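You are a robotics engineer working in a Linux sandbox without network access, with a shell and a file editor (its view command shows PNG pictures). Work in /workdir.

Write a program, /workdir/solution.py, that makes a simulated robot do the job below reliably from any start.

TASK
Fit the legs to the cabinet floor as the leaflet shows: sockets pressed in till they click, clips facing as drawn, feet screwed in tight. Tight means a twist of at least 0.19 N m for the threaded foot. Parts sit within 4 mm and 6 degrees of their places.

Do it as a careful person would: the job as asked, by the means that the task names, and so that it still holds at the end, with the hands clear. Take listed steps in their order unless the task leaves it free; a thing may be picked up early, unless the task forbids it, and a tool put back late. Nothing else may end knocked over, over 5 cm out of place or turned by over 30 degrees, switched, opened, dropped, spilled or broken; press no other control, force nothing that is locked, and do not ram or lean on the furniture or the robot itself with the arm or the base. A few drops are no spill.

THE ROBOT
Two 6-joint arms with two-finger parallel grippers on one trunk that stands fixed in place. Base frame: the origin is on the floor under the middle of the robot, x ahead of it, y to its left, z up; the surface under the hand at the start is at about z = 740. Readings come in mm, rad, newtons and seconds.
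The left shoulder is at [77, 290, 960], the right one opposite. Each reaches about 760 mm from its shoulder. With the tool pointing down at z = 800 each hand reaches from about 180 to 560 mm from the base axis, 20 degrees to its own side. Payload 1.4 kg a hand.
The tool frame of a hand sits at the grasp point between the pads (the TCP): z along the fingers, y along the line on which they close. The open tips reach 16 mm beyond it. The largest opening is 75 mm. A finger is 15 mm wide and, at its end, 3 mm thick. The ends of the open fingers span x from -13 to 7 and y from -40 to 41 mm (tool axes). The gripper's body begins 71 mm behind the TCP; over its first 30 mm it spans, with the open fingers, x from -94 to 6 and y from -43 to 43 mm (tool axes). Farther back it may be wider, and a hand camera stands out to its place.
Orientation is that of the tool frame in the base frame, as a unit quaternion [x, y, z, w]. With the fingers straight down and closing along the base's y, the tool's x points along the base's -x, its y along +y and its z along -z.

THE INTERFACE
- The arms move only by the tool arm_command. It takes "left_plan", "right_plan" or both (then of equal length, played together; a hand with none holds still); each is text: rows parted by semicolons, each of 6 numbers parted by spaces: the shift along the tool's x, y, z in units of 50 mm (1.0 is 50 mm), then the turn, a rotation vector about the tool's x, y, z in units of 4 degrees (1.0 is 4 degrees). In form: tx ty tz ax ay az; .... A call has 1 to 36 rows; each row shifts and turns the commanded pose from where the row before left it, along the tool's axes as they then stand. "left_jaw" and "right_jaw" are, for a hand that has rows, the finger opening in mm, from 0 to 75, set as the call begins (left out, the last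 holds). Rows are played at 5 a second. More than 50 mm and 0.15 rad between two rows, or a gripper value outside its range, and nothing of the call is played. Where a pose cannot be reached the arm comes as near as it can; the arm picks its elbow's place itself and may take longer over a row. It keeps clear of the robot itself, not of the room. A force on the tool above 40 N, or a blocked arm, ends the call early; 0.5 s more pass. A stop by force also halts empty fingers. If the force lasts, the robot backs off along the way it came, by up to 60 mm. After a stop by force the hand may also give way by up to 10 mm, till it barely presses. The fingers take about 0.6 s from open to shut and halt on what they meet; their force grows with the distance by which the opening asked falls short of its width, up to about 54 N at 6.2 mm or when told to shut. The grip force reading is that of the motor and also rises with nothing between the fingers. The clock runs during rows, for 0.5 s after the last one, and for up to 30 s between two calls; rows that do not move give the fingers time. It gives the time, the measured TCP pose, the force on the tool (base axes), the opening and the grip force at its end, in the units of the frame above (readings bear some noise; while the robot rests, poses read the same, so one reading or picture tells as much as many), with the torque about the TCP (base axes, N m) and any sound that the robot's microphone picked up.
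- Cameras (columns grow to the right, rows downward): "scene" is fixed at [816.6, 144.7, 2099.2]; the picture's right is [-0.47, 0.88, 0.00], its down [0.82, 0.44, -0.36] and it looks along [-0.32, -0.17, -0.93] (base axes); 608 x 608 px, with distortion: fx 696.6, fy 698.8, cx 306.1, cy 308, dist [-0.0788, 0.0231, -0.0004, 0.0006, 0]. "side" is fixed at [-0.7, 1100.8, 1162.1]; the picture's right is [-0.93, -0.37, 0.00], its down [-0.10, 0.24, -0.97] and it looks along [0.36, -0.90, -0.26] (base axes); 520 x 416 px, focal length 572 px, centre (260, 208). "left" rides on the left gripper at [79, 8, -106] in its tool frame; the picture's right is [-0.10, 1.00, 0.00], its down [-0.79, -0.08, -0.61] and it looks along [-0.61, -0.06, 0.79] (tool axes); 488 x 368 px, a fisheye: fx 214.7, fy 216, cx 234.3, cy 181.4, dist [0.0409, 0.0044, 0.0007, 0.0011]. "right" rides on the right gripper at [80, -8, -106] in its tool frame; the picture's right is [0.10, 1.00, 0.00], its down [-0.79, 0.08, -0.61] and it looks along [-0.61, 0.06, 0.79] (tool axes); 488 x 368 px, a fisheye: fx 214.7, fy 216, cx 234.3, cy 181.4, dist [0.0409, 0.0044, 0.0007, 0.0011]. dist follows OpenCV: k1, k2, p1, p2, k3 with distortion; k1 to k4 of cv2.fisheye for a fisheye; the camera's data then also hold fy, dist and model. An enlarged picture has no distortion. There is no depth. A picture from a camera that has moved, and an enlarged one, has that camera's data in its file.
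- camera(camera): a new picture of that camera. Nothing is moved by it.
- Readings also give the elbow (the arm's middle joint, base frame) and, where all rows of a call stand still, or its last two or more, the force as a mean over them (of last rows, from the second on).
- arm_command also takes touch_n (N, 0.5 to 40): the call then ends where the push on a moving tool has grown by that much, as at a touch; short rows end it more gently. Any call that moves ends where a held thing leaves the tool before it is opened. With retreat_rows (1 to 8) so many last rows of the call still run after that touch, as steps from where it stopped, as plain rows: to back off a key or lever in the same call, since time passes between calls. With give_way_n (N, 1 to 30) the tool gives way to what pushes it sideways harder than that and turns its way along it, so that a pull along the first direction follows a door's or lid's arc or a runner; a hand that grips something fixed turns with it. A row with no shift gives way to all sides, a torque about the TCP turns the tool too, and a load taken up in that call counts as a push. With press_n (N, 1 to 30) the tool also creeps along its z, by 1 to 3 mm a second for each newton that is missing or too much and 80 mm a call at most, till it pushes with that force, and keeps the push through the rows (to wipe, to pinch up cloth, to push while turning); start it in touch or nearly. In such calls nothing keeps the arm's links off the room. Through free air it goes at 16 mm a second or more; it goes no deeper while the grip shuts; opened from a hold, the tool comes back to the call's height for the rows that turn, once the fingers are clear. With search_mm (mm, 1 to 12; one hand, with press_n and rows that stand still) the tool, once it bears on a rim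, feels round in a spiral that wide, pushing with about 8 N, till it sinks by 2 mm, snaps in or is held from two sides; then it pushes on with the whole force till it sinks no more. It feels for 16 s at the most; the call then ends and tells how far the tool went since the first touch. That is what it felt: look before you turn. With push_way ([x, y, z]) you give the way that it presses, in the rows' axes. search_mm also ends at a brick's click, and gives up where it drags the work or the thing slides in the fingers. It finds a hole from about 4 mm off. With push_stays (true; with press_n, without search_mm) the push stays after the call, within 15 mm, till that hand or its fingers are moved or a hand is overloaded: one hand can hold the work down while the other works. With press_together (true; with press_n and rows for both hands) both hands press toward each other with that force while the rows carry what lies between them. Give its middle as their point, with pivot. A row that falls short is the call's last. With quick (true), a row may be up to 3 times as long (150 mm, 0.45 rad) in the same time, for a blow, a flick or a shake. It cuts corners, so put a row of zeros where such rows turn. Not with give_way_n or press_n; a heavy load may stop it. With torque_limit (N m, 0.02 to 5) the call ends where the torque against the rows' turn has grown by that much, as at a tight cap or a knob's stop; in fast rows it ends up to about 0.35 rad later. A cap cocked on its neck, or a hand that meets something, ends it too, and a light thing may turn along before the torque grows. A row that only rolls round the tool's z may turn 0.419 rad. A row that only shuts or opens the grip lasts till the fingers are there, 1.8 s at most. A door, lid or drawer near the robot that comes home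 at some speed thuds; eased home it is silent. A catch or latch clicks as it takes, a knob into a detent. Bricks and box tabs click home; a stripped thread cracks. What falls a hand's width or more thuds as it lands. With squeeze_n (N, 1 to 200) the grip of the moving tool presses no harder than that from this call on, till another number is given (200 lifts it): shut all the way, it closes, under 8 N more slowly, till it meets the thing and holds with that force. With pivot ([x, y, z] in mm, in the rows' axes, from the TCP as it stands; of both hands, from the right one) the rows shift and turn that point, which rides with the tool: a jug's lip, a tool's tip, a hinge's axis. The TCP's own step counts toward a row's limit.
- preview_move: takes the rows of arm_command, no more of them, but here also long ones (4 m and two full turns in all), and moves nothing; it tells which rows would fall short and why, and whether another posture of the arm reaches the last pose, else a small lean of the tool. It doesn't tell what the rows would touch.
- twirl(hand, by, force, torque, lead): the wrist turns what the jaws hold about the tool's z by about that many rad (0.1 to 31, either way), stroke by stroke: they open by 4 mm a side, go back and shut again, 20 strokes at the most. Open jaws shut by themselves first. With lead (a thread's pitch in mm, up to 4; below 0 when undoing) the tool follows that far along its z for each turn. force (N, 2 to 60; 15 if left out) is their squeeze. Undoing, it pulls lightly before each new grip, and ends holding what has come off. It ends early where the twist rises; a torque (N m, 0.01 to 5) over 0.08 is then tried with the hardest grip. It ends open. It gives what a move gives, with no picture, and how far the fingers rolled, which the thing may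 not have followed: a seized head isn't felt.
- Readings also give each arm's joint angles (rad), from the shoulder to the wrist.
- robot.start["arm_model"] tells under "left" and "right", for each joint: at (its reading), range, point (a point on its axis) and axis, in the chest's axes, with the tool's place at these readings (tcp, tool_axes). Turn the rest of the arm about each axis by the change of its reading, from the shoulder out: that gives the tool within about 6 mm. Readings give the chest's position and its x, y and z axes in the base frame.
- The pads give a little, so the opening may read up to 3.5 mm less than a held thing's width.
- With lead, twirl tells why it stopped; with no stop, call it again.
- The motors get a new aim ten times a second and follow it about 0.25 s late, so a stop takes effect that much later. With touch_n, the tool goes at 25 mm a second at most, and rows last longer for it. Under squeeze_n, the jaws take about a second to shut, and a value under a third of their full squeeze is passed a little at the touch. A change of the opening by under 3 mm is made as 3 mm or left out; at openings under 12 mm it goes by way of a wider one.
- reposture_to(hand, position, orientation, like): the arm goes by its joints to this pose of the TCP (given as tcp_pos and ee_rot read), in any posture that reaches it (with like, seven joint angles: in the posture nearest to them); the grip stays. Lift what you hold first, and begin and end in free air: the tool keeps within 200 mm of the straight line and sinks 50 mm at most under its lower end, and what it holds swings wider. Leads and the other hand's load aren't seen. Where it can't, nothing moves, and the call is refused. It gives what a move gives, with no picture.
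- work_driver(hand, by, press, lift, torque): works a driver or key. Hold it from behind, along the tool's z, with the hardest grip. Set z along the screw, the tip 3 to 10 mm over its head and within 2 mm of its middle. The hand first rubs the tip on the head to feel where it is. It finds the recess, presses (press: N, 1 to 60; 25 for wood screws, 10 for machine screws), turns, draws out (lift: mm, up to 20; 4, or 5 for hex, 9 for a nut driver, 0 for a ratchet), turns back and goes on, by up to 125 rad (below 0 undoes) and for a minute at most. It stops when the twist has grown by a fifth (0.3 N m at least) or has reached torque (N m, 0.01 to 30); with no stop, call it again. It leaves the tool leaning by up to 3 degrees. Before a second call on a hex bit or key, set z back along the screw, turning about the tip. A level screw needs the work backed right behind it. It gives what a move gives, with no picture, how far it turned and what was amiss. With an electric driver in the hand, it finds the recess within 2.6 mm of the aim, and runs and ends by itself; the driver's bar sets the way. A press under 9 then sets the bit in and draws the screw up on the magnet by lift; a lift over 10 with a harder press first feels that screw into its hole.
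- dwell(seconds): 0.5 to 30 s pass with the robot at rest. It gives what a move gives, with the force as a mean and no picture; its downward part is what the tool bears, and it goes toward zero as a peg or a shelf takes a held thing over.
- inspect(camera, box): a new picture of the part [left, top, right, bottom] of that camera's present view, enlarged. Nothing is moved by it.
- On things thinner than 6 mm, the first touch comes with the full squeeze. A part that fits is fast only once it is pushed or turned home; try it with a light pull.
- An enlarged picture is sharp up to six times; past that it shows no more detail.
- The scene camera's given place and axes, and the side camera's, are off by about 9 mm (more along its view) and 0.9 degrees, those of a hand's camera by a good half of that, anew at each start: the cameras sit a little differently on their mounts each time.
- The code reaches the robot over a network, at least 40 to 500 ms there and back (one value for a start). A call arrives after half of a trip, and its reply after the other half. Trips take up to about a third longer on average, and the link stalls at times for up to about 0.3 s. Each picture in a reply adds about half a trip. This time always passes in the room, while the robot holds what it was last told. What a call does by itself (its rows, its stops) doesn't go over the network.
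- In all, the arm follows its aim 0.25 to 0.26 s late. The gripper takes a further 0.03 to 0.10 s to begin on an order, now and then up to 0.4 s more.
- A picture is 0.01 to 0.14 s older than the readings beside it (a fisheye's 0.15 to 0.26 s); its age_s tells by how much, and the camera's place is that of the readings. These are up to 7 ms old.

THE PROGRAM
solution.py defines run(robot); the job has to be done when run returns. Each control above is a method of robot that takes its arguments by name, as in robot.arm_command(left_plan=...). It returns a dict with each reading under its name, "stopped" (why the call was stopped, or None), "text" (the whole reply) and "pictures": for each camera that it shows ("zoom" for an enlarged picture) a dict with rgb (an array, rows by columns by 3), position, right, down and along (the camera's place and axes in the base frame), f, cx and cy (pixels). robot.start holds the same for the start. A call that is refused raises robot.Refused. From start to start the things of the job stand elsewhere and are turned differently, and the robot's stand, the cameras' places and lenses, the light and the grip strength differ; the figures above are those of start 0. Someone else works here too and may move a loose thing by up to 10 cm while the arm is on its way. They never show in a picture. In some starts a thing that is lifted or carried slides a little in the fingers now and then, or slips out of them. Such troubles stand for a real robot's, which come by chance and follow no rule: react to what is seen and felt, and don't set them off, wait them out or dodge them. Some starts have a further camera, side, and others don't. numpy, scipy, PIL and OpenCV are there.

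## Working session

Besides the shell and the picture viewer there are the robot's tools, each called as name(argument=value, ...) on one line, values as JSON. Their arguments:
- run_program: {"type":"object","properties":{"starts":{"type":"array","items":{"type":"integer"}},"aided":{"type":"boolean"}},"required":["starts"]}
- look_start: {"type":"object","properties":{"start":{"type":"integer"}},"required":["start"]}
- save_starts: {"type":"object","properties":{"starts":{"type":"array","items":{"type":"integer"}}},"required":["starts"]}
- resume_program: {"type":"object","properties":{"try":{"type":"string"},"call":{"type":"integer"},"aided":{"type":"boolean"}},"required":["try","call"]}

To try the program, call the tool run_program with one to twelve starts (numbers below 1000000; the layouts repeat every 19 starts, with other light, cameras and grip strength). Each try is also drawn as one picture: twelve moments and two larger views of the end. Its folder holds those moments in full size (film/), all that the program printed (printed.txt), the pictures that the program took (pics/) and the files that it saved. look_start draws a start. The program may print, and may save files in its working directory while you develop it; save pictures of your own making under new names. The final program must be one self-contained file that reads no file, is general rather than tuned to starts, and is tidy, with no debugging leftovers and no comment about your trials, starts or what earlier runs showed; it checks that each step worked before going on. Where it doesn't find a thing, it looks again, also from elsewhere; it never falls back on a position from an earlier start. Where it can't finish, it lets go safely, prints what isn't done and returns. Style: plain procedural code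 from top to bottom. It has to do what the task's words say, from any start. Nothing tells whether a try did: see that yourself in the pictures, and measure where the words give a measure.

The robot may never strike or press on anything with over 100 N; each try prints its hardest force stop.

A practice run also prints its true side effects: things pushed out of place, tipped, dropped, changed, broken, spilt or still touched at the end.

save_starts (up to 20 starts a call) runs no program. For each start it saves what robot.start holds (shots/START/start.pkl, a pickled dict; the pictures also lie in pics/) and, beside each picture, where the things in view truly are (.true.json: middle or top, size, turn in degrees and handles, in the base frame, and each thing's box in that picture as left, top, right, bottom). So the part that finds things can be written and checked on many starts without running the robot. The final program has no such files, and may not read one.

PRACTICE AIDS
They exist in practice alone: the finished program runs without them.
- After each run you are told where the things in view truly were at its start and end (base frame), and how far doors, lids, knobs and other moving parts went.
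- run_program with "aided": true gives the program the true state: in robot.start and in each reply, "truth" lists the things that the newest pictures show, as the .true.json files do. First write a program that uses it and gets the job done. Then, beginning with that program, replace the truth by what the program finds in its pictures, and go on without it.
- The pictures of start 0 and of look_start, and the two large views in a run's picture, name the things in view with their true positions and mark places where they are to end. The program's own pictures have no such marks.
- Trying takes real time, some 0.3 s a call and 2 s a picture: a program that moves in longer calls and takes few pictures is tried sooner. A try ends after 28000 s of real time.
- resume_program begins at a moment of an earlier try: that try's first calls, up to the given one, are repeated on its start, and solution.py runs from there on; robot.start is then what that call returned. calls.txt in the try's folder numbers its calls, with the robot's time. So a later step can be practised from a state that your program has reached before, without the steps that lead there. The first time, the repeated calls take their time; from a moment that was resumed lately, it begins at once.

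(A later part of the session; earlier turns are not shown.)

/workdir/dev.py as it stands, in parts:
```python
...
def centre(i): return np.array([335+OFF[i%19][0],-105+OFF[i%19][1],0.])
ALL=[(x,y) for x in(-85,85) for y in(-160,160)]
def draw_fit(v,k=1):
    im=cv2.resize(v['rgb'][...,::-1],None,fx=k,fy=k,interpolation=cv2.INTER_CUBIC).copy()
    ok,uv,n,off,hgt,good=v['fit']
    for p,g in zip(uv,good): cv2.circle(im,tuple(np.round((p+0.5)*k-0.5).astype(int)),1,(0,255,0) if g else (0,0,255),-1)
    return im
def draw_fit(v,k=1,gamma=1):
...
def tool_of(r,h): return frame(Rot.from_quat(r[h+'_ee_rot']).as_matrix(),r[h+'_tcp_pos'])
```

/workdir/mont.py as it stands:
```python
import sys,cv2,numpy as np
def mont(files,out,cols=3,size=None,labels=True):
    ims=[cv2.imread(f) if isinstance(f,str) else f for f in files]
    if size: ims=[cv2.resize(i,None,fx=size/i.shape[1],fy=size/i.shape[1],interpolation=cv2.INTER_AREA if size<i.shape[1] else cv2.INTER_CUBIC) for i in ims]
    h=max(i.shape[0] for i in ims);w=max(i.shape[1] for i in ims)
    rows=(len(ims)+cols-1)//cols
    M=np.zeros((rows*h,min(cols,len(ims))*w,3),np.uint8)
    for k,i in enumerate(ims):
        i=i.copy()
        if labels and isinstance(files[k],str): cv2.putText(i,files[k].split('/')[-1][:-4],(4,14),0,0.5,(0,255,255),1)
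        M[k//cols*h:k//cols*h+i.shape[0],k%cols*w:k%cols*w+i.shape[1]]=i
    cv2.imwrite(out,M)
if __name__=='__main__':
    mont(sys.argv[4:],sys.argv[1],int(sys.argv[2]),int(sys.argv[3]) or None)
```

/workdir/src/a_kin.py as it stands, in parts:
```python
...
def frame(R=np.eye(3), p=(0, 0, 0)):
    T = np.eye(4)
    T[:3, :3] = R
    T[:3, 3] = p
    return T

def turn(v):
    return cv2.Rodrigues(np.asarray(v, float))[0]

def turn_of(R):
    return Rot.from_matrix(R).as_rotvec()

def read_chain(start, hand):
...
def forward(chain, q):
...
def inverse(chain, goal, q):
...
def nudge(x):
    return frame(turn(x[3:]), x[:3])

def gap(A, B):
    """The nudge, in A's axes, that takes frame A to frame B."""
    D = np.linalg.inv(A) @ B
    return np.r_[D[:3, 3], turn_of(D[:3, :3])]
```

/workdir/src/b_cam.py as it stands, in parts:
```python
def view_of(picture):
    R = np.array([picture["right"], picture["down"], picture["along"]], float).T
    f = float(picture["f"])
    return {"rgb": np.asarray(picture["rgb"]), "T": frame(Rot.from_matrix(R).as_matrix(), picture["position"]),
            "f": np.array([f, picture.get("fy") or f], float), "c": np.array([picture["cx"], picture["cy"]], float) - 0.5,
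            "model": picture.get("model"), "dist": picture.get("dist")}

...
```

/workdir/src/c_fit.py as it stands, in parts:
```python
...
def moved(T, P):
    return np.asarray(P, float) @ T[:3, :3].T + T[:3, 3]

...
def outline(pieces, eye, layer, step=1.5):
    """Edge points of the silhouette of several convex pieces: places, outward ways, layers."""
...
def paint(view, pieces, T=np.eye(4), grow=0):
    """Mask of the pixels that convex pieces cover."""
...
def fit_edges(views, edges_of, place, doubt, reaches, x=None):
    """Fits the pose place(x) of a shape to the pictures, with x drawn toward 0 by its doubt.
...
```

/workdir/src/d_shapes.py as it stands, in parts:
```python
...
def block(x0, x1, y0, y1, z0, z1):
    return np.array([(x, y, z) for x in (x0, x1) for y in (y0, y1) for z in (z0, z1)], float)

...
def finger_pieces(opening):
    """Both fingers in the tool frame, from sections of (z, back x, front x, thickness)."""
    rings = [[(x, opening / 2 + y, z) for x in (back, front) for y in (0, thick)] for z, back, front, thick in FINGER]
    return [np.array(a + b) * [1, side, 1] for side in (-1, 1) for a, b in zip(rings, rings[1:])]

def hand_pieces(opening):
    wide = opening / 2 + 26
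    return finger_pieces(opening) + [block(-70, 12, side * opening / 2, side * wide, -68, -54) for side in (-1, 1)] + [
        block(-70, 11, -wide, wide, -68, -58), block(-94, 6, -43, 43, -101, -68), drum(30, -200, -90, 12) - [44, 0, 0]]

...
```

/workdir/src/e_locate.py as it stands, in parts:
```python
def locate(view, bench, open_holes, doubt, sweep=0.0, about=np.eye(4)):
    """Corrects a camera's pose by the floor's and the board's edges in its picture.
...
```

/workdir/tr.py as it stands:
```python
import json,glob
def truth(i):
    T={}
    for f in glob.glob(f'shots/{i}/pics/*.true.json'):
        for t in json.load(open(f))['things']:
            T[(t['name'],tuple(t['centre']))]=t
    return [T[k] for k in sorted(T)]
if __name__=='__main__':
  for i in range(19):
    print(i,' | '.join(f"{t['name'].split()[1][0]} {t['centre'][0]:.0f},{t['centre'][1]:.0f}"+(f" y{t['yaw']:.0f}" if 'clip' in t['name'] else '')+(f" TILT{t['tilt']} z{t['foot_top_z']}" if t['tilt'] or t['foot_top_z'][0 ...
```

```bash
cd /workdir && cat > an11.py <<'E'
from dev import *
import sys
s,L=pickle.load(open('runs/010_start13/log.pkl','rb'));B=frame(p=centre(13))
def tips(w):
    def f(eye):
        P,way,l=outline(finger_pieces(w),eye,DARK,0.4);ok=(P[:,2]>-8);return P[ok],way[ok],l[ok]
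    return f
def joints(ch,r,h):
    M=tool_of(r,h);q=np.array(r[h+'_joint angles'])[ch['used']]
    T,J=forward(ch,q);w=np.r_[[10]*3,[1500]*3]
    e=np.r_[M[:3,3]-T[:3,3],turn_of(M[:3,:3]@T[:3,:3].T)]
    return q+np.linalg.lstsq(np.vstack([J*w[:,None],1500*np.eye(6)]),np.r_[e*w,np.zeros(6)],rcond=None)[0]
D={};ims=[]
for h in('left','right'):
    ch=read_chain(s,h);data=[];X=[]
    for n,k,r in L:
        if 'left_tcp_pos' in r: last=r
        if n=='camera' and k['camera']==h:X.append(np.linalg.inv(tool_of(last,h))@view_of(r['pictures'][h])['T'])
        if n=='inspect' and k['camera']==h:z=view_of(r['pictures']['zoom'])
    mount=frame(Rot.from_matrix([x[:3,:3] for x in X]).mean().as_matrix(),np.mean([x[:3,3] for x in X],0));z['T']=mount
    x,g,m,_=max((fit_edges([z],tips(75),nudge,np.r_[5,5,5,.002,.002,.002],(25,16,10,6,3,2),x=[a,b,0,0,0,0]) for a in(-5,0,5) for b in(-5,0,5)),key=lambda r:r[1])
    print(h,x[:3],np.degrees(x[3:]),g,m);true=np.linalg.inv(nudge(x))@mount
    for n,k,r in L:
        if 'left_tcp_pos' in r: last=r
        if n=='camera' and k['camera']==h:
            v=view_of(r['pictures'][h]);read=v['T']@np.linalg.inv(mount);q=inverse(ch,read,joints(ch,last,h))[0]
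            v['T']=read@true;v['hidden']=paint(v,hand_pieces(75),read,4)|paint(v,[block(*SHELF)],grow=6)
            g,m,H=locate(v,B,ALL,np.r_[[12]*3,[.07]*3],0.14,np.linalg.inv(true))
            data.append(dict(q=q,T=v['T']@np.linalg.inv(true),H=H,g=g,m=m,lag=inverse(ch,last['command'],q)[0]-q));ims.append(draw_fit(v))
    D[h]=(ch,data)
pickle.dump(D,open('cal.pkl','wb'))
E
python3 an11.py; cat > an12.py <<'E'
from dev import *
D=pickle.load(open('cal.pkl','rb'))
def loads(ch,q):
    T=np.eye(4);A=[];P=[];M=[]
    cen=[ch['point'][0],(ch['point'][1]+ch['point'][2])/2,(ch['point'][2]+ch['point'][3])/2,ch['point'][4],ch['point'][5],moved(ch['tool'],[-35,0,-90])]
    for a,p,d,c in zip(ch['axis'],ch['point'],q-ch['at'],cen):
        A.append(T[:3,:3]@a);P.append(moved(T,p));R=turn(a*d);T=T@frame(R,p-R@p);M.append(moved(T,c))
    m=np.array([0,1.4,1,.45,.4,.7])
    return np.array([sum(np.cross(M[j]-P[i],[0,0,-9.8e-3*m[j]])@A[i] for j in range(i,6)) for i in range(6)])
for h,(ch,data) in D.items():
    for d in data:d['tau']=loads(ch,d['q'])
    for name,use in(('offs',[1,1,0,0,0,0]),('+mount',[1,1,1,0,0,0]),('+sag',[1,1,1,1,0,0]),('+play',[1,1,1,1,1,0]),('+gsign',[1,1,1,1,1,1])):
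        sd=np.r_[[3,3,2,1e-4,1e-4,1e-4],[.03]*6,[2,1,2,.01,.01,.01],[.01]*6,[.01]*6,[.01]*6]*np.repeat(use,6)
        def pred(z,d):
            z=z*sd;return nudge(z[:6])@forward(ch,d['q']+z[6:12]+z[18:24]*d['tau']+z[24:30]*np.tanh(d['lag']/.004)+z[30:36]*np.tanh(d['tau']/.1))[0]@nudge(z[12:18])
        W=[np.linalg.cholesky(np.linalg.inv(np.linalg.inv(d['H'])+np.diag(np.r_[[.5]*3,[.002]*3]**2))).T for d in data]
        o=least_squares(lambda z:np.concatenate([w@gap(pred(z,d),d['T']) for d,w in zip(data,W)]+[z]),np.zeros(36),loss='soft_l1')
        E=np.array([gap(pred(o.x,d),d['T']) for d in data]);print(h,name,'%.0f'%o.cost,np.median(abs(E[:,:3]),0),np.degrees(np.median(abs(E[:,3:]),0)))
    z=o.x*sd;print(z[:3],z[6:12]*1e3,z[12:15],z[15:18]*1e3,'\nsag',z[18:24]*1e3,'play',z[24:30]*1e3,'gs',z[30:]*1e3)
    if h=='left':
      for d,e in zip(data,E):print(d['g'],d['m'],np.sqrt(np.diag(np.linalg.inv(d['H'])))[:3].max().round(1),e[:3].round(1),np.degrees(e[3:]).round(1),(d['lag']*1e3).round())
E
python3 an12.py
```

```text
left [-4.14 -0.09  5.43] [0.   0.05 0.02] 245 265
right [-1.05 -0.19  1.67] [-0.2   0.01  0.2 ] 233 266
left offs 112 [0.74 0.83 0.65] [0.15 0.11 0.13]
left +mount 95 [0.67 0.86 0.75] [0.11 0.08 0.15]
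left +sag 85 [0.47 0.62 0.6 ] [0.07 0.12 0.14]
left +play 83 [0.39 0.6  0.55] [0.04 0.1  0.14]
left +gsign 81 [0.49 0.59 0.66] [0.03 0.07 0.13]
[12.58  3.04 -0.94] [  0.4  -27.97  19.88  18.48 -13.83  47.59] [-0.9   0.67 -0.  ] [ 3.61  0.61 -6.15] 
sag [ 0.    1.94  1.8   0.99  9.72 -0.  ] play [ 0.04 -2.33 -1.87 -2.73 -0.99 -0.61] gs [ 0.   -2.33  1.87 10.15 -1.18 -0.02]
353 425 0.4 [-0.2  0.9 -0.1] [-0.   0.3 -0.1] [  52.  415. -770.  329.    8.  -61.]
476 533 0.4 [ 0.  -0.7 -0.3] [-0.  -0.1  0.1] [  75.  244. -418.  157.  -19.  -33.]
418 479 0.6 [-0.2 -0.2 -0.4] [-0.1 -0.   0.1] [  74.  225. -357.  148.  -21.  -36.]
452 500 0.4 [-0.3 -0.2  0.3] [-0.2  0.  -0.2] [  57.  199. -304.   99.    6.  -40.]
405 482 0.3 [0.5 0.5 1.1] [-0.  -0.1  0. ] [  39.  226. -330.   62.  -17.  -82.]
438 476 0.6 [ 0.  -1.5  0.2] [-0.2  0.   0.2] [  35.  280. -433.  174.  -28.  -69.]
371 397 0.5 [ 0.9 -2.9 -0.2] [0.  0.  0.3] [  34.  186. -173.  -54.   -5.  -54.]
214 233 1.0 [ 0.6  1.7 -0.4] [-0.  -0.2 -0.3] [  50.  246. -368.  136.  -14.  -72.]
350 422 0.6 [ 1.1 -1.6 -1.4] [ 0.3 -0.3  0.3] [  67.  289. -441.  145.   -3.  -19.]
403 489 0.3 [0.5 0.3 1.1] [-0.  -0.1  0.1] [  47.  227. -358.  130.  -10.  -48.]
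327 347 1.0 [-3.3 -1.1  1.7] [-0.4  1.5 -0. ] [  42.  187. -268.   93.  -18.  -63.]
480 548 0.4 [ 0.5 -1.4 -0.8] [ 0.2 -0.2  0.2] [  64.  271. -403.  142.    3.  -22.]
434 513 0.5 [-0.2 -0.5  0.7] [-0.   0.2  0.1] [  62.  203. -288.   80.  -26.  -46.]
314 342 0.4 [-1.   0.5 -0.6] [ 0.   0.1 -0.1] [  69.  240. -336.  105.    4.  -29.]
398 472 0.5 [-0.6  1.4 -0.5] [-0.1 -0.1 -0. ] [  68.  256. -378.  110.  -30.  -47.]
501 552 0.3 [-0.4  0.6  0.7] [-0.   0.  -0.2] [  58.  181. -250.   68.  -10.  -38.]
378 415 0.8 [-0.5  0.8 -0.7] [ 0.4 -0.1 -0.1] [ 121.  218. -281.   93.   -8.   11.]
371 414 0.3 [ 1.7 -0.2  0.7] [-0.  -0.   0.2] [  23.  212. -307.   54.   -4.  -78.]
400 445 0.6 [ 0.1 -0.6 -0.3] [ 0.  0. -0.] [  45.  300. -490.  204.  -11.  -64.]
459 479 0.5 [-0.1  0.1  0. ] [-0.  0.  0.] [  72.  242. -409.  156.  -15.  -37.]
454 497 0.4 [-0.9  0.4  1. ] [ 0.  -0.  -0.2] [  57.  214. -350.  138.    8.  -39.]
267 280 0.9 [1.  0.2 0.9] [-0.   0.1 -0.5] [  47.  254. -390.  148.   -3.  -71.]
194 234 1.2 [ 0.5 -0.4 -1.3] [ 0.4 -0.1  0.1] [ 106.  262. -446.  144.   12.   15.]
right offs 130 [1.03 0.95 0.56] [0.15 0.2  0.11]
right +mount 108 [0.64 0.78 0.58] [0.12 0.19 0.16]
right +sag 96 [0.55 0.92 0.63] [0.1  0.09 0.13]
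right +play 53 [0.35 0.6  0.13] [0.06 0.12 0.07]
right +gsign 51 [0.34 0.49 0.22] [0.08 0.1  0.07]
[23.27  1.97 -4.52] [ -5.32 -26.89  14.01  77.46 -14.99 -43.67] [-0.5   0.32  0.61] [ 5.05  1.97 -4.45] 
sag [-0.    1.79  0.78  5.44 -2.07 -0.03] play [-3.54 -2.77 -0.47 -0.98 -1.29 -1.38] gs [-0.   -2.28  1.42  2.94  2.88 -0.29]
```

```bash
cd /workdir && ls -la && ls src runs v | head -100
```

```text
total 148
drwxr-xr-x  8 agent agent  4096 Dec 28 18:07 .
drwxr-xr-x 22 root  root   4096 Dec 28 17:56 ..
-rw-r--r--  1 agent agent   916 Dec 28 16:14 an1.py
-rw-r--r--  1 agent agent   676 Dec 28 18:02 an10.py
-rw-r--r--  1 agent agent  1817 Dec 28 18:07 an11.py
-rw-r--r--  1 agent agent  1792 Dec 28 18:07 an12.py
-rw-r--r--  1 agent agent  1541 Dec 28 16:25 an2.py
-rw-r--r--  1 agent agent   904 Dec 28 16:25 an3.py
-rw-r--r--  1 agent agent   923 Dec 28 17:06 an4.py
-rw-r--r--  1 agent agent  1104 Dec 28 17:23 an5.py
-rw-r--r--  1 agent agent  1102 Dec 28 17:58 an6.py
-rw-r--r--  1 agent agent  2176 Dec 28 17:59 an7.py
-rw-r--r--  1 agent agent  2342 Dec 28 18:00 an8.py
-rw-r--r--  1 agent agent  1142 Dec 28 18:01 an9.py
-rw-r--r--  1 agent agent 32086 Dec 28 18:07 cal.pkl
-rw-r--r--  1 agent agent  1430 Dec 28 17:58 dev.py
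-rw-r--r--  1 agent agent   597 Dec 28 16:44 exp_common.py
-rw-r--r--  1 agent agent   825 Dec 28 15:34 mont.py
-rw-r--r--  1 agent agent  6575 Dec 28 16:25 old_locate.py
drwxr-xr-x  2 agent agent  4096 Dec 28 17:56 pics
drwxr-xr-x  9 agent agent  4096 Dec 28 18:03 runs
drwxr-xr-x 40 agent agent  4096 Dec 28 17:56 shots
-rw-r--r--  1 agent agent  7035 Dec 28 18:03 solution.py
drwxr-xr-x  2 agent agent  4096 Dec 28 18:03 src
drwxr-xr-x  3 agent agent  4096 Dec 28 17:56 start0
-rw-r--r--  1 agent agent   530 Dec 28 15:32 tr.py
drwxr-xr-x  2 agent agent  4096 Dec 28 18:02 v
runs:
002_start14
005_start14
006_start14
007_start16
008_start16
009_start16
010_start13

src:
a_kin.py
b_cam.py
c_fit.py
d_shapes.py
e_locate.py

v:
m.png
m10.png
m3.png
m4.png
m5.png
m6.png
m7.png
m8.png
m9.png
scenes0.png
scenes1.png
scenes2.png
scenes3.png
```

```bash
cd /workdir && for f in src/*.py; do echo "#### $f"; cat $f; done
```

```text
#### src/a_kin.py
import cv2
import numpy as np
from scipy.spatial.transform import Rotation as Rot

def frame(R=np.eye(3), p=(0, 0, 0)):
    T = np.eye(4)
    T[:3, :3] = R
    T[:3, 3] = p
    return T

def turn(v):
    return cv2.Rodrigues(np.asarray(v, float))[0]

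def turn_of(R):
    return Rot.from_matrix(R).as_rotvec()

def read_chain(start, hand):
    m = start["arm_model"][hand]
    used = [i for i, a in enumerate(m["axis"]) if np.linalg.norm(a) > 0.5]
    origin = np.round(np.array(start["chest position"], float))
    axis = np.array(m["axis"], float)[used]
    tool = Rot.from_matrix(np.array(m["tool_axes"], float).T).as_matrix()
    return {"used": used, "at": np.array(m["at"])[used], "range": np.array(m["range"])[used],
            "point": np.array(m["point"])[used] + origin, "axis": axis / np.linalg.norm(axis, axis=1)[:, None],
            "tool": frame(tool, np.array(m["tcp"]) + origin)}

def forward(chain, q):
    T = np.eye(4)
    axes, points = [], []
    for a, p, d in zip(chain["axis"], chain["point"], q - chain["at"]):
        axes.append(T[:3, :3] @ a)
        points.append(T[:3, :3] @ p + T[:3, 3])
        R = turn(a * d)
        T = T @ frame(R, p - R @ p)
    T = T @ chain["tool"]
    axes, points = np.array(axes), np.array(points)
    return T, np.vstack([np.cross(axes, T[:3, 3] - points).T, axes.T])

def inverse(chain, goal, q):
    q = np.array(q, float)
    for _ in range(40):
        T, J = forward(chain, q)
        e = np.r_[goal[:3, 3] - T[:3, 3], 300 * turn_of(goal[:3, :3] @ T[:3, :3].T)]
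        if np.linalg.norm(e) < 1e-3:
            break
        J[3:] *= 300
        d = np.linalg.solve(J.T @ J + 4 * np.eye(6), J.T @ e)
        q = np.clip(q + d * min(1, 0.4 / np.abs(d).max()), *chain["range"].T)
    return q, np.linalg.norm(e)

def unit(v):
    return v / (np.linalg.norm(v, axis=-1, keepdims=True) + 1e-12)

def nudge(x):
    return frame(turn(x[3:]), x[:3])

def gap(A, B):
    """The nudge, in A's axes, that takes frame A to frame B."""
    D = np.linalg.inv(A) @ B
    return np.r_[D[:3, 3], turn_of(D[:3, :3])]
#### src/b_cam.py

def view_of(picture):
    R = np.array([picture["right"], picture["down"], picture["along"]], float).T
    f = float(picture["f"])
    return {"rgb": np.asarray(picture["rgb"]), "T": frame(Rot.from_matrix(R).as_matrix(), picture["position"]),
            "f": np.array([f, picture.get("fy") or f], float), "c": np.array([picture["cx"], picture["cy"]], float) - 0.5,
            "model": picture.get("model"), "dist": picture.get("dist")}

def to_pixels(view, P):
    """Points in the camera's own axes -> pixels."""
    x, y, z = P[..., 0], P[..., 1], P[..., 2]
    if view["model"] == "fisheye":
        k = view["dist"]
        r = np.hypot(x, y) + 1e-9
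        t = np.arctan2(r, z)
        t2 = t * t
        s = t * (1 + t2 * (k[0] + t2 * (k[1] + t2 * (k[2] + t2 * k[3])))) / r
        x, y = x * s, y * s
    else:
        z = np.maximum(z, 1.0)
        x, y = x / z, y / z
        if view["dist"] is not None:
            k1, k2, p1, p2, k3 = view["dist"]
            r2 = np.minimum(x * x + y * y, 2.0)
            s = 1 + r2 * (k1 + r2 * (k2 + r2 * k3))
            x, y = x * s + 2 * p1 * x * y + p2 * (r2 + 2 * x * x), y * s + p1 * (r2 + 2 * y * y) + 2 * p2 * x * y
    return np.stack([x, y], -1) * view["f"] + view["c"]

def project(view, P):
    return to_pixels(view, (np.asarray(P, float) - view["T"][:3, 3]) @ view["T"][:3, :3])

def rays(view, uv):
    """Pixels -> unit directions in the base frame."""
    xy = (np.asarray(uv, float) - view["c"]) / view["f"]
    if view["model"] == "fisheye":
        k = view["dist"]
        r = np.linalg.norm(xy, axis=-1, keepdims=True) + 1e-9
        t = r.copy()
        for _ in range(12):
            t2 = t * t
            t = r / (1 + t2 * (k[0] + t2 * (k[1] + t2 * (k[2] + t2 * k[3]))))
        d = np.concatenate([xy / r * np.sin(t), np.cos(t)], -1)
    else:
        d = np.concatenate([xy, np.ones_like(xy[..., :1])], -1)
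        for _ in range(8 if view["dist"] is not None else 0):
            d[..., :2] += (uv - to_pixels(view, d)) / view["f"]
        d /= np.linalg.norm(d, axis=-1, keepdims=True)
    return d @ view["T"][:3, :3].T

def on_level(view, uv, z):
    d, o = rays(view, uv), view["T"][:3, 3]
    return o + d * ((z - o[2]) / np.minimum(d[..., 2:], -1e-3))

def sample(image, uv):
    uv = np.asarray(uv, np.float32)
    return cv2.remap(image, uv[..., 0], uv[..., 1], cv2.INTER_LINEAR, borderMode=cv2.BORDER_REPLICATE)
#### src/c_fit.py

BLUE, GREY, ORANGE, DARK = range(4)

def layers(view):
    """Images in which the floor, the board, a clip and a black part stand above what lies round them."""
    if "layers" not in view:
        v = np.log(cv2.GaussianBlur(view["rgb"].astype(np.float32), (0, 0), 0.6) + 60)
        view["layers"] = np.dstack([v[..., 2], v[..., 1], v[..., 0] - v[..., 1], -v[..., 0]])
    return view["layers"]

def in_sight(view, uv, margin=3):
    h, w = view["rgb"].shape[:2]
    ok = (uv[..., 0] > margin) & (uv[..., 0] < w - 1 - margin) & (uv[..., 1] > margin) & (uv[..., 1] < h - 1 - margin)
    if view["model"] == "fisheye":
        ok &= np.linalg.norm((uv - view["c"]) / view["f"], axis=-1) < 1.13
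    if "hidden" in view:
        ij = np.clip(np.round(uv), 0, [w - 1, h - 1]).astype(int)
        ok &= view["hidden"][ij[..., 1], ij[..., 0]] == 0
    return ok

def moved(T, P):
    return np.asarray(P, float) @ T[:3, :3].T + T[:3, 3]

def hull_order(V, eye):
    """Indices of a convex piece's corners that form its outline as seen from eye."""
    d = V - eye
    z = unit(unit(d).mean(0))
    x = unit(np.cross(z, np.eye(3)[np.abs(z).argmin()]))
    flat = np.stack([d @ x, d @ np.cross(z, x)], 1) / np.maximum(d @ z, 1e-3)[:, None]
    return cv2.convexHull((1000 * flat).astype(np.float32), returnPoints=False)[:, 0]

def sight_planes(V, eye):
    """Outline corners of a convex piece, and the outward normals of the planes from eye through its outline."""
    ring = V[hull_order(V, eye)]
    n = unit(np.cross(ring - eye, np.roll(ring, -1, 0) - eye))
    return ring, n * -np.sign(n @ (V.mean(0) - eye))[:, None]

def outline(pieces, eye, layer, step=1.5):
    """Edge points of the silhouette of several convex pieces: places, outward ways, layers."""
    cones = [sight_planes(V, eye) for V in pieces]
    points, ways = [], []
    for i, (ring, n) in enumerate(cones):
        side = np.roll(ring, -1, 0) - ring
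        seen = np.linalg.norm(np.cross(side, unit(ring - eye)), axis=1) + 1e-9
        ends = np.cumsum(seen)
        at = np.arange(step / 2, ends[-1], step)
        k = np.searchsorted(ends, at)
        P = ring[k] + side[k] * (1 - (ends[k] - at) / seen[k])[:, None]
        free = np.ones(len(P), bool)
        for j, (_, m) in enumerate(cones):
            if j != i:
                free &= ((P + 0.6 * n[k] - eye) @ m.T).max(1) > 0
        points.append(P[free])
        ways.append(n[k][free])
    P = np.vstack(points)
    return P, np.vstack(ways), np.full(len(P), layer)

def paint(view, pieces, T=np.eye(4), grow=0):
    """Mask of the pixels that convex pieces cover."""
    mask = np.zeros(view["rgb"].shape[:2], np.uint8)
    for V in pieces:
        V = moved(T, V)
        if view["model"] != "fisheye" and ((V - view["T"][:3, 3]) @ view["T"][:3, 2]).max() < 5:
            continue
        ring = V[hull_order(V, view["T"][:3, 3])]
        t = np.arange(12 if len(ring) < 12 else 3)[None, :, None] / (12 if len(ring) < 12 else 3)
        P = ring[:, None] + t * (np.roll(ring, -1, 0) - ring)[:, None]
        uv = np.clip(project(view, P.reshape(-1, 3)), -8000, 8000)
        cv2.fillPoly(mask, [np.round(8 * uv).astype(np.int32)], 1, shift=3)
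    return cv2.dilate(mask, cv2.getStructuringElement(cv2.MORPH_ELLIPSE, (2 * grow + 1,) * 2)) if grow else mask

def edge_pixels(view, P, way):
    """Pixels of edge points, the edges' normals in the picture, and pixels along these per mm of the points."""
    uv = project(view, P)
    G = np.stack([project(view, P + e) - uv for e in 0.01 * np.eye(3)], 2) / 0.01
    t = np.einsum("nij,nj->ni", G, np.cross(way, P - view["T"][:3, 3]))
    n = unit(np.stack([t[:, 1], -t[:, 0]], 1))
    n *= np.sign(np.einsum("ni,nij,nj->n", n, G, way))[:, None]
    return uv, n, np.einsum("ni,nij->nj", n, G)

def find_drops(image, layer, uv, n, reach, least):
    """Along each normal, the offset and height of the best step down within reach."""
    steps = np.arange(-reach - 1.5, reach + 1.51, 0.5)
    t = np.stack([n[:, 1], -n[:, 0]], 1)
    at = uv[:, None] + steps[None, :, None] * n[:, None]
    rows = np.arange(len(uv))
    line = sum(sample(image, at + k * t[:, None])[rows, :, layer] for k in (-1, 0, 1)) / 3
    drop = line[:, :-4] - line[:, 4:]
    a, b, c = drop[:, :-2], drop[:, 1:-1], drop[:, 2:]
    merit = np.where((b >= a) & (b > c) & (b > least), np.abs(b) ** 0.7, 0) / (1 + (steps[3:-3] / reach) ** 2)
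    i = merit.argmax(1)
    sign = np.where(layer == DARK, -1, 1)[:, None]
    near = sign * np.exp(sign * line[rows[:, None], i[:, None] + np.arange(7)])
    slope = np.maximum(near[:, :-1] - near[:, 1:], 0) ** 2 + 1e-12
    offset = steps[i + 3] + slope @ np.linspace(-1.25, 1.25, 6) / slope.sum(1)
    return offset, np.where(merit[rows, i] > 0, b[rows, i], 0)

def fit_edges(views, edges_of, place, doubt, reaches, x=None):
    """Fits the pose place(x) of a shape to the pictures, with x drawn toward 0 by its doubt.

    edges_of(eye) gives the shape's edges in its own frame; reaches are the search widths in pixels of each round.
    Gives x, the number of edge points matched, the number in sight, and the information matrix of x.
    """
    doubt = np.asarray(doubt, float)
    x = np.zeros(len(doubt)) if x is None else np.array(x, float)
    prior = np.diag(1 / doubt ** 2)
    for reach in reaches:
        T = place(x)
        slopes = [(place(x + e) - T) / e.sum() for e in np.diag(1e-3 * doubt)]
        found = []
        for view in views:
            P, way, layer = edges_of(moved(np.linalg.inv(T), view["T"][:3, 3]))
            uv, n, G = edge_pixels(view, moved(T, P), way @ T[:3, :3].T)
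            ok = in_sight(view, uv)
            if ok.any():
                offset, height = find_drops(layers(view), layer[ok], uv[ok], n[ok], reach, 0.06)
                J = np.stack([np.sum(G[ok] * moved(S, P[ok]), 1) for S in slopes], 1)
                found.append(np.column_stack([offset, height, J]))
                view["fit"] = (uv[ok], n[ok], offset, height)  #DEV
        if not found:
            return x, 0, 0, prior
        found = np.vstack(found)
        offset, height, J = found[:, 0], found[:, 1], found[:, 2:]
        scale = max(0.45 * reach, 0.9)
        d = np.zeros(len(x))
        for s in (2 * scale, 1.4 * scale, scale, scale):
            w = np.minimum(height / 0.2, 1) * np.maximum(0, 1 - ((offset - J @ d) / s) ** 2) ** 2 / scale ** 2
            H = J.T @ (J * w[:, None]) + prior
            d = np.linalg.solve(H, J.T @ (w * offset) - prior @ x)
        x = x + d
    return x, int(np.sum((height > 0) & (np.abs(offset - J @ d) < scale))), len(offset), H
#### src/d_shapes.py

TABLE_Z, BOARD_Z, FLOOR_Z = 740.0, 752.0, 770.0
FLOOR_X, FLOOR_Y, GREEN = 132.0, 210.0, 18.0
BOARD = (-175.0, 144.5, -440.0, 440.0)
HOLE_X, HOLE_Y, HOLE_R = 85.0, 160.0, 17.5

def drum(r, z0, z1, n=32):
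    t = np.arange(n) * 2 * np.pi / n
    return np.array([(r * np.cos(a), r * np.sin(a), z) for z in (z0, z1) for a in t])

def block(x0, x1, y0, y1, z0, z1):
    return np.array([(x, y, z) for x in (x0, x1) for y in (y0, y1) for z in (z0, z1)], float)

FINGER = [(14, -5.7, 6.5, 2.4), (-16, -29, 10, 5.5), (-54, -50, 12, 25)]
SHELF = (-80.0, 160.0, -430.0, 430.0, 800.0, 850.0)

def finger_pieces(opening):
    """Both fingers in the tool frame, from sections of (z, back x, front x, thickness)."""
    rings = [[(x, opening / 2 + y, z) for x in (back, front) for y in (0, thick)] for z, back, front, thick in FINGER]
    return [np.array(a + b) * [1, side, 1] for side in (-1, 1) for a, b in zip(rings, rings[1:])]

def hand_pieces(opening):
    wide = opening / 2 + 26
    return finger_pieces(opening) + [block(-70, 12, side * opening / 2, side * wide, -68, -54) for side in (-1, 1)] + [
        block(-70, 11, -wide, wide, -68, -58), block(-94, 6, -43, 43, -101, -68), drum(30, -200, -90, 12) - [44, 0, 0]]

def bench_edges(eye, open_holes):
    """Edges of the floor and its board that eye can see, in the floor's frame: places, outward ways, layers."""
    parts = []
    def line(a, b, z, way, layer, step):
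        n = int(np.hypot(b[0] - a[0], b[1] - a[1]) / step)
        P = np.linspace([*a, z], [*b, z], n + 2)[1:-1]
        parts.append(np.column_stack([P, np.tile([*way, 0, layer], (n, 1))]))
    white = FLOOR_Y - GREEN
    for s in (-1, 1):
        line((s * FLOOR_X, -FLOOR_Y), (s * FLOOR_X, white), FLOOR_Z, (s, 0), BLUE, 5)
    line((-FLOOR_X, -FLOOR_Y), (FLOOR_X, -FLOOR_Y), FLOOR_Z, (0, -1), BLUE, 4)
    line((-FLOOR_X, white), (FLOOR_X, white), FLOOR_Z, (0, 1), BLUE, 4)
    x0, x1, y0, y1 = BOARD
    for a, b, way in (((x0, y0), (x0, y1), (-1, 0)), ((x1, y0), (x1, y1), (1, 0)),
                      ((x0, y0), (x1, y0), (0, -1)), ((x0, y1), (x1, y1), (0, 1))):
        line(a, b, BOARD_Z, way, GREY, 6)
    for x, y in open_holes:
        way = drum(1, 0, 0, 24)[:24]
        parts.append(np.column_stack([HOLE_R * way + [x, y, FLOOR_Z], -way, np.full(24, BLUE)]))
    E = np.vstack(parts)
    through = E[:, :2] + (eye[:2] - E[:, :2]) * (FLOOR_Z + 2 - BOARD_Z) / (eye[2] - BOARD_Z)
    E = E[(E[:, 2] > BOARD_Z) | np.any(np.abs(through) > [FLOOR_X + 2, FLOOR_Y + 2], 1)]
    return E[:, :3], E[:, 3:6], E[:, 6].astype(int)
#### src/e_locate.py

def locate(view, bench, open_holes, doubt, sweep=0.0, about=np.eye(4)):
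    """Corrects a camera's pose by the floor's and the board's edges in its picture.

    The doubt is that of a nudge of the frame `about` that rides with the camera; sweep is a turn to search over.
    Gives the edge points matched, those in sight and the nudge's information matrix.
    """
    pivot = view["T"] @ about
    edges = bench_edges(moved(np.linalg.inv(bench), view["T"][:3, 3]), open_holes)
    place = lambda x: pivot @ np.linalg.inv(pivot @ nudge(x)) @ bench
    starts = [np.zeros(6)]
    if sweep:
        P, way, layer = (e[::2] for e in edges)
        uv, n, _ = edge_pixels(view, moved(bench, P), way @ bench[:3, :3].T)
        C = moved(np.linalg.inv(view["T"]) @ bench, P)
        step = 4 / view["f"][0]
        across = np.arange(-sweep, sweep + 1e-6, step)
        turns = np.array([(a, b, c) for a in across for b in across for c in np.linspace(-0.6, 0.6, 5) * sweep])
        uv = to_pixels(view, C @ Rot.from_rotvec(turns).as_matrix())
        drop = (sample(layers(view), uv - 4 * n) - sample(layers(view), uv + 4 * n))[:, np.arange(len(P)), layer]
        merit = np.sum(np.clip(drop, -0.3, 0.3) * in_sight(view, uv), 1)
        for _ in range(5):
            best = turns[merit.argmax()]
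            starts.append(gap(pivot, view["T"] @ frame(turn(best)) @ about))
            merit[np.linalg.norm(turns - best, axis=1) < 2.5 * step] = -1e9
    ways = [(14, 10, 8, 6, 4, 3, 2, 2)] if sweep else [(9, 6, 4, 3, 2, 2), (4, 3, 2, 2)]
    x, matched, seen, H = max((fit_edges([view], lambda eye: edges, place, doubt, reaches, x) for x in starts for reaches in ways),
                              key=lambda fit: fit[1])
    fit_edges([view], lambda eye: edges, place, doubt, (2,), x)  #DEV
    view["T"] = pivot @ nudge(x) @ np.linalg.inv(about)
    return matched, seen, H
```

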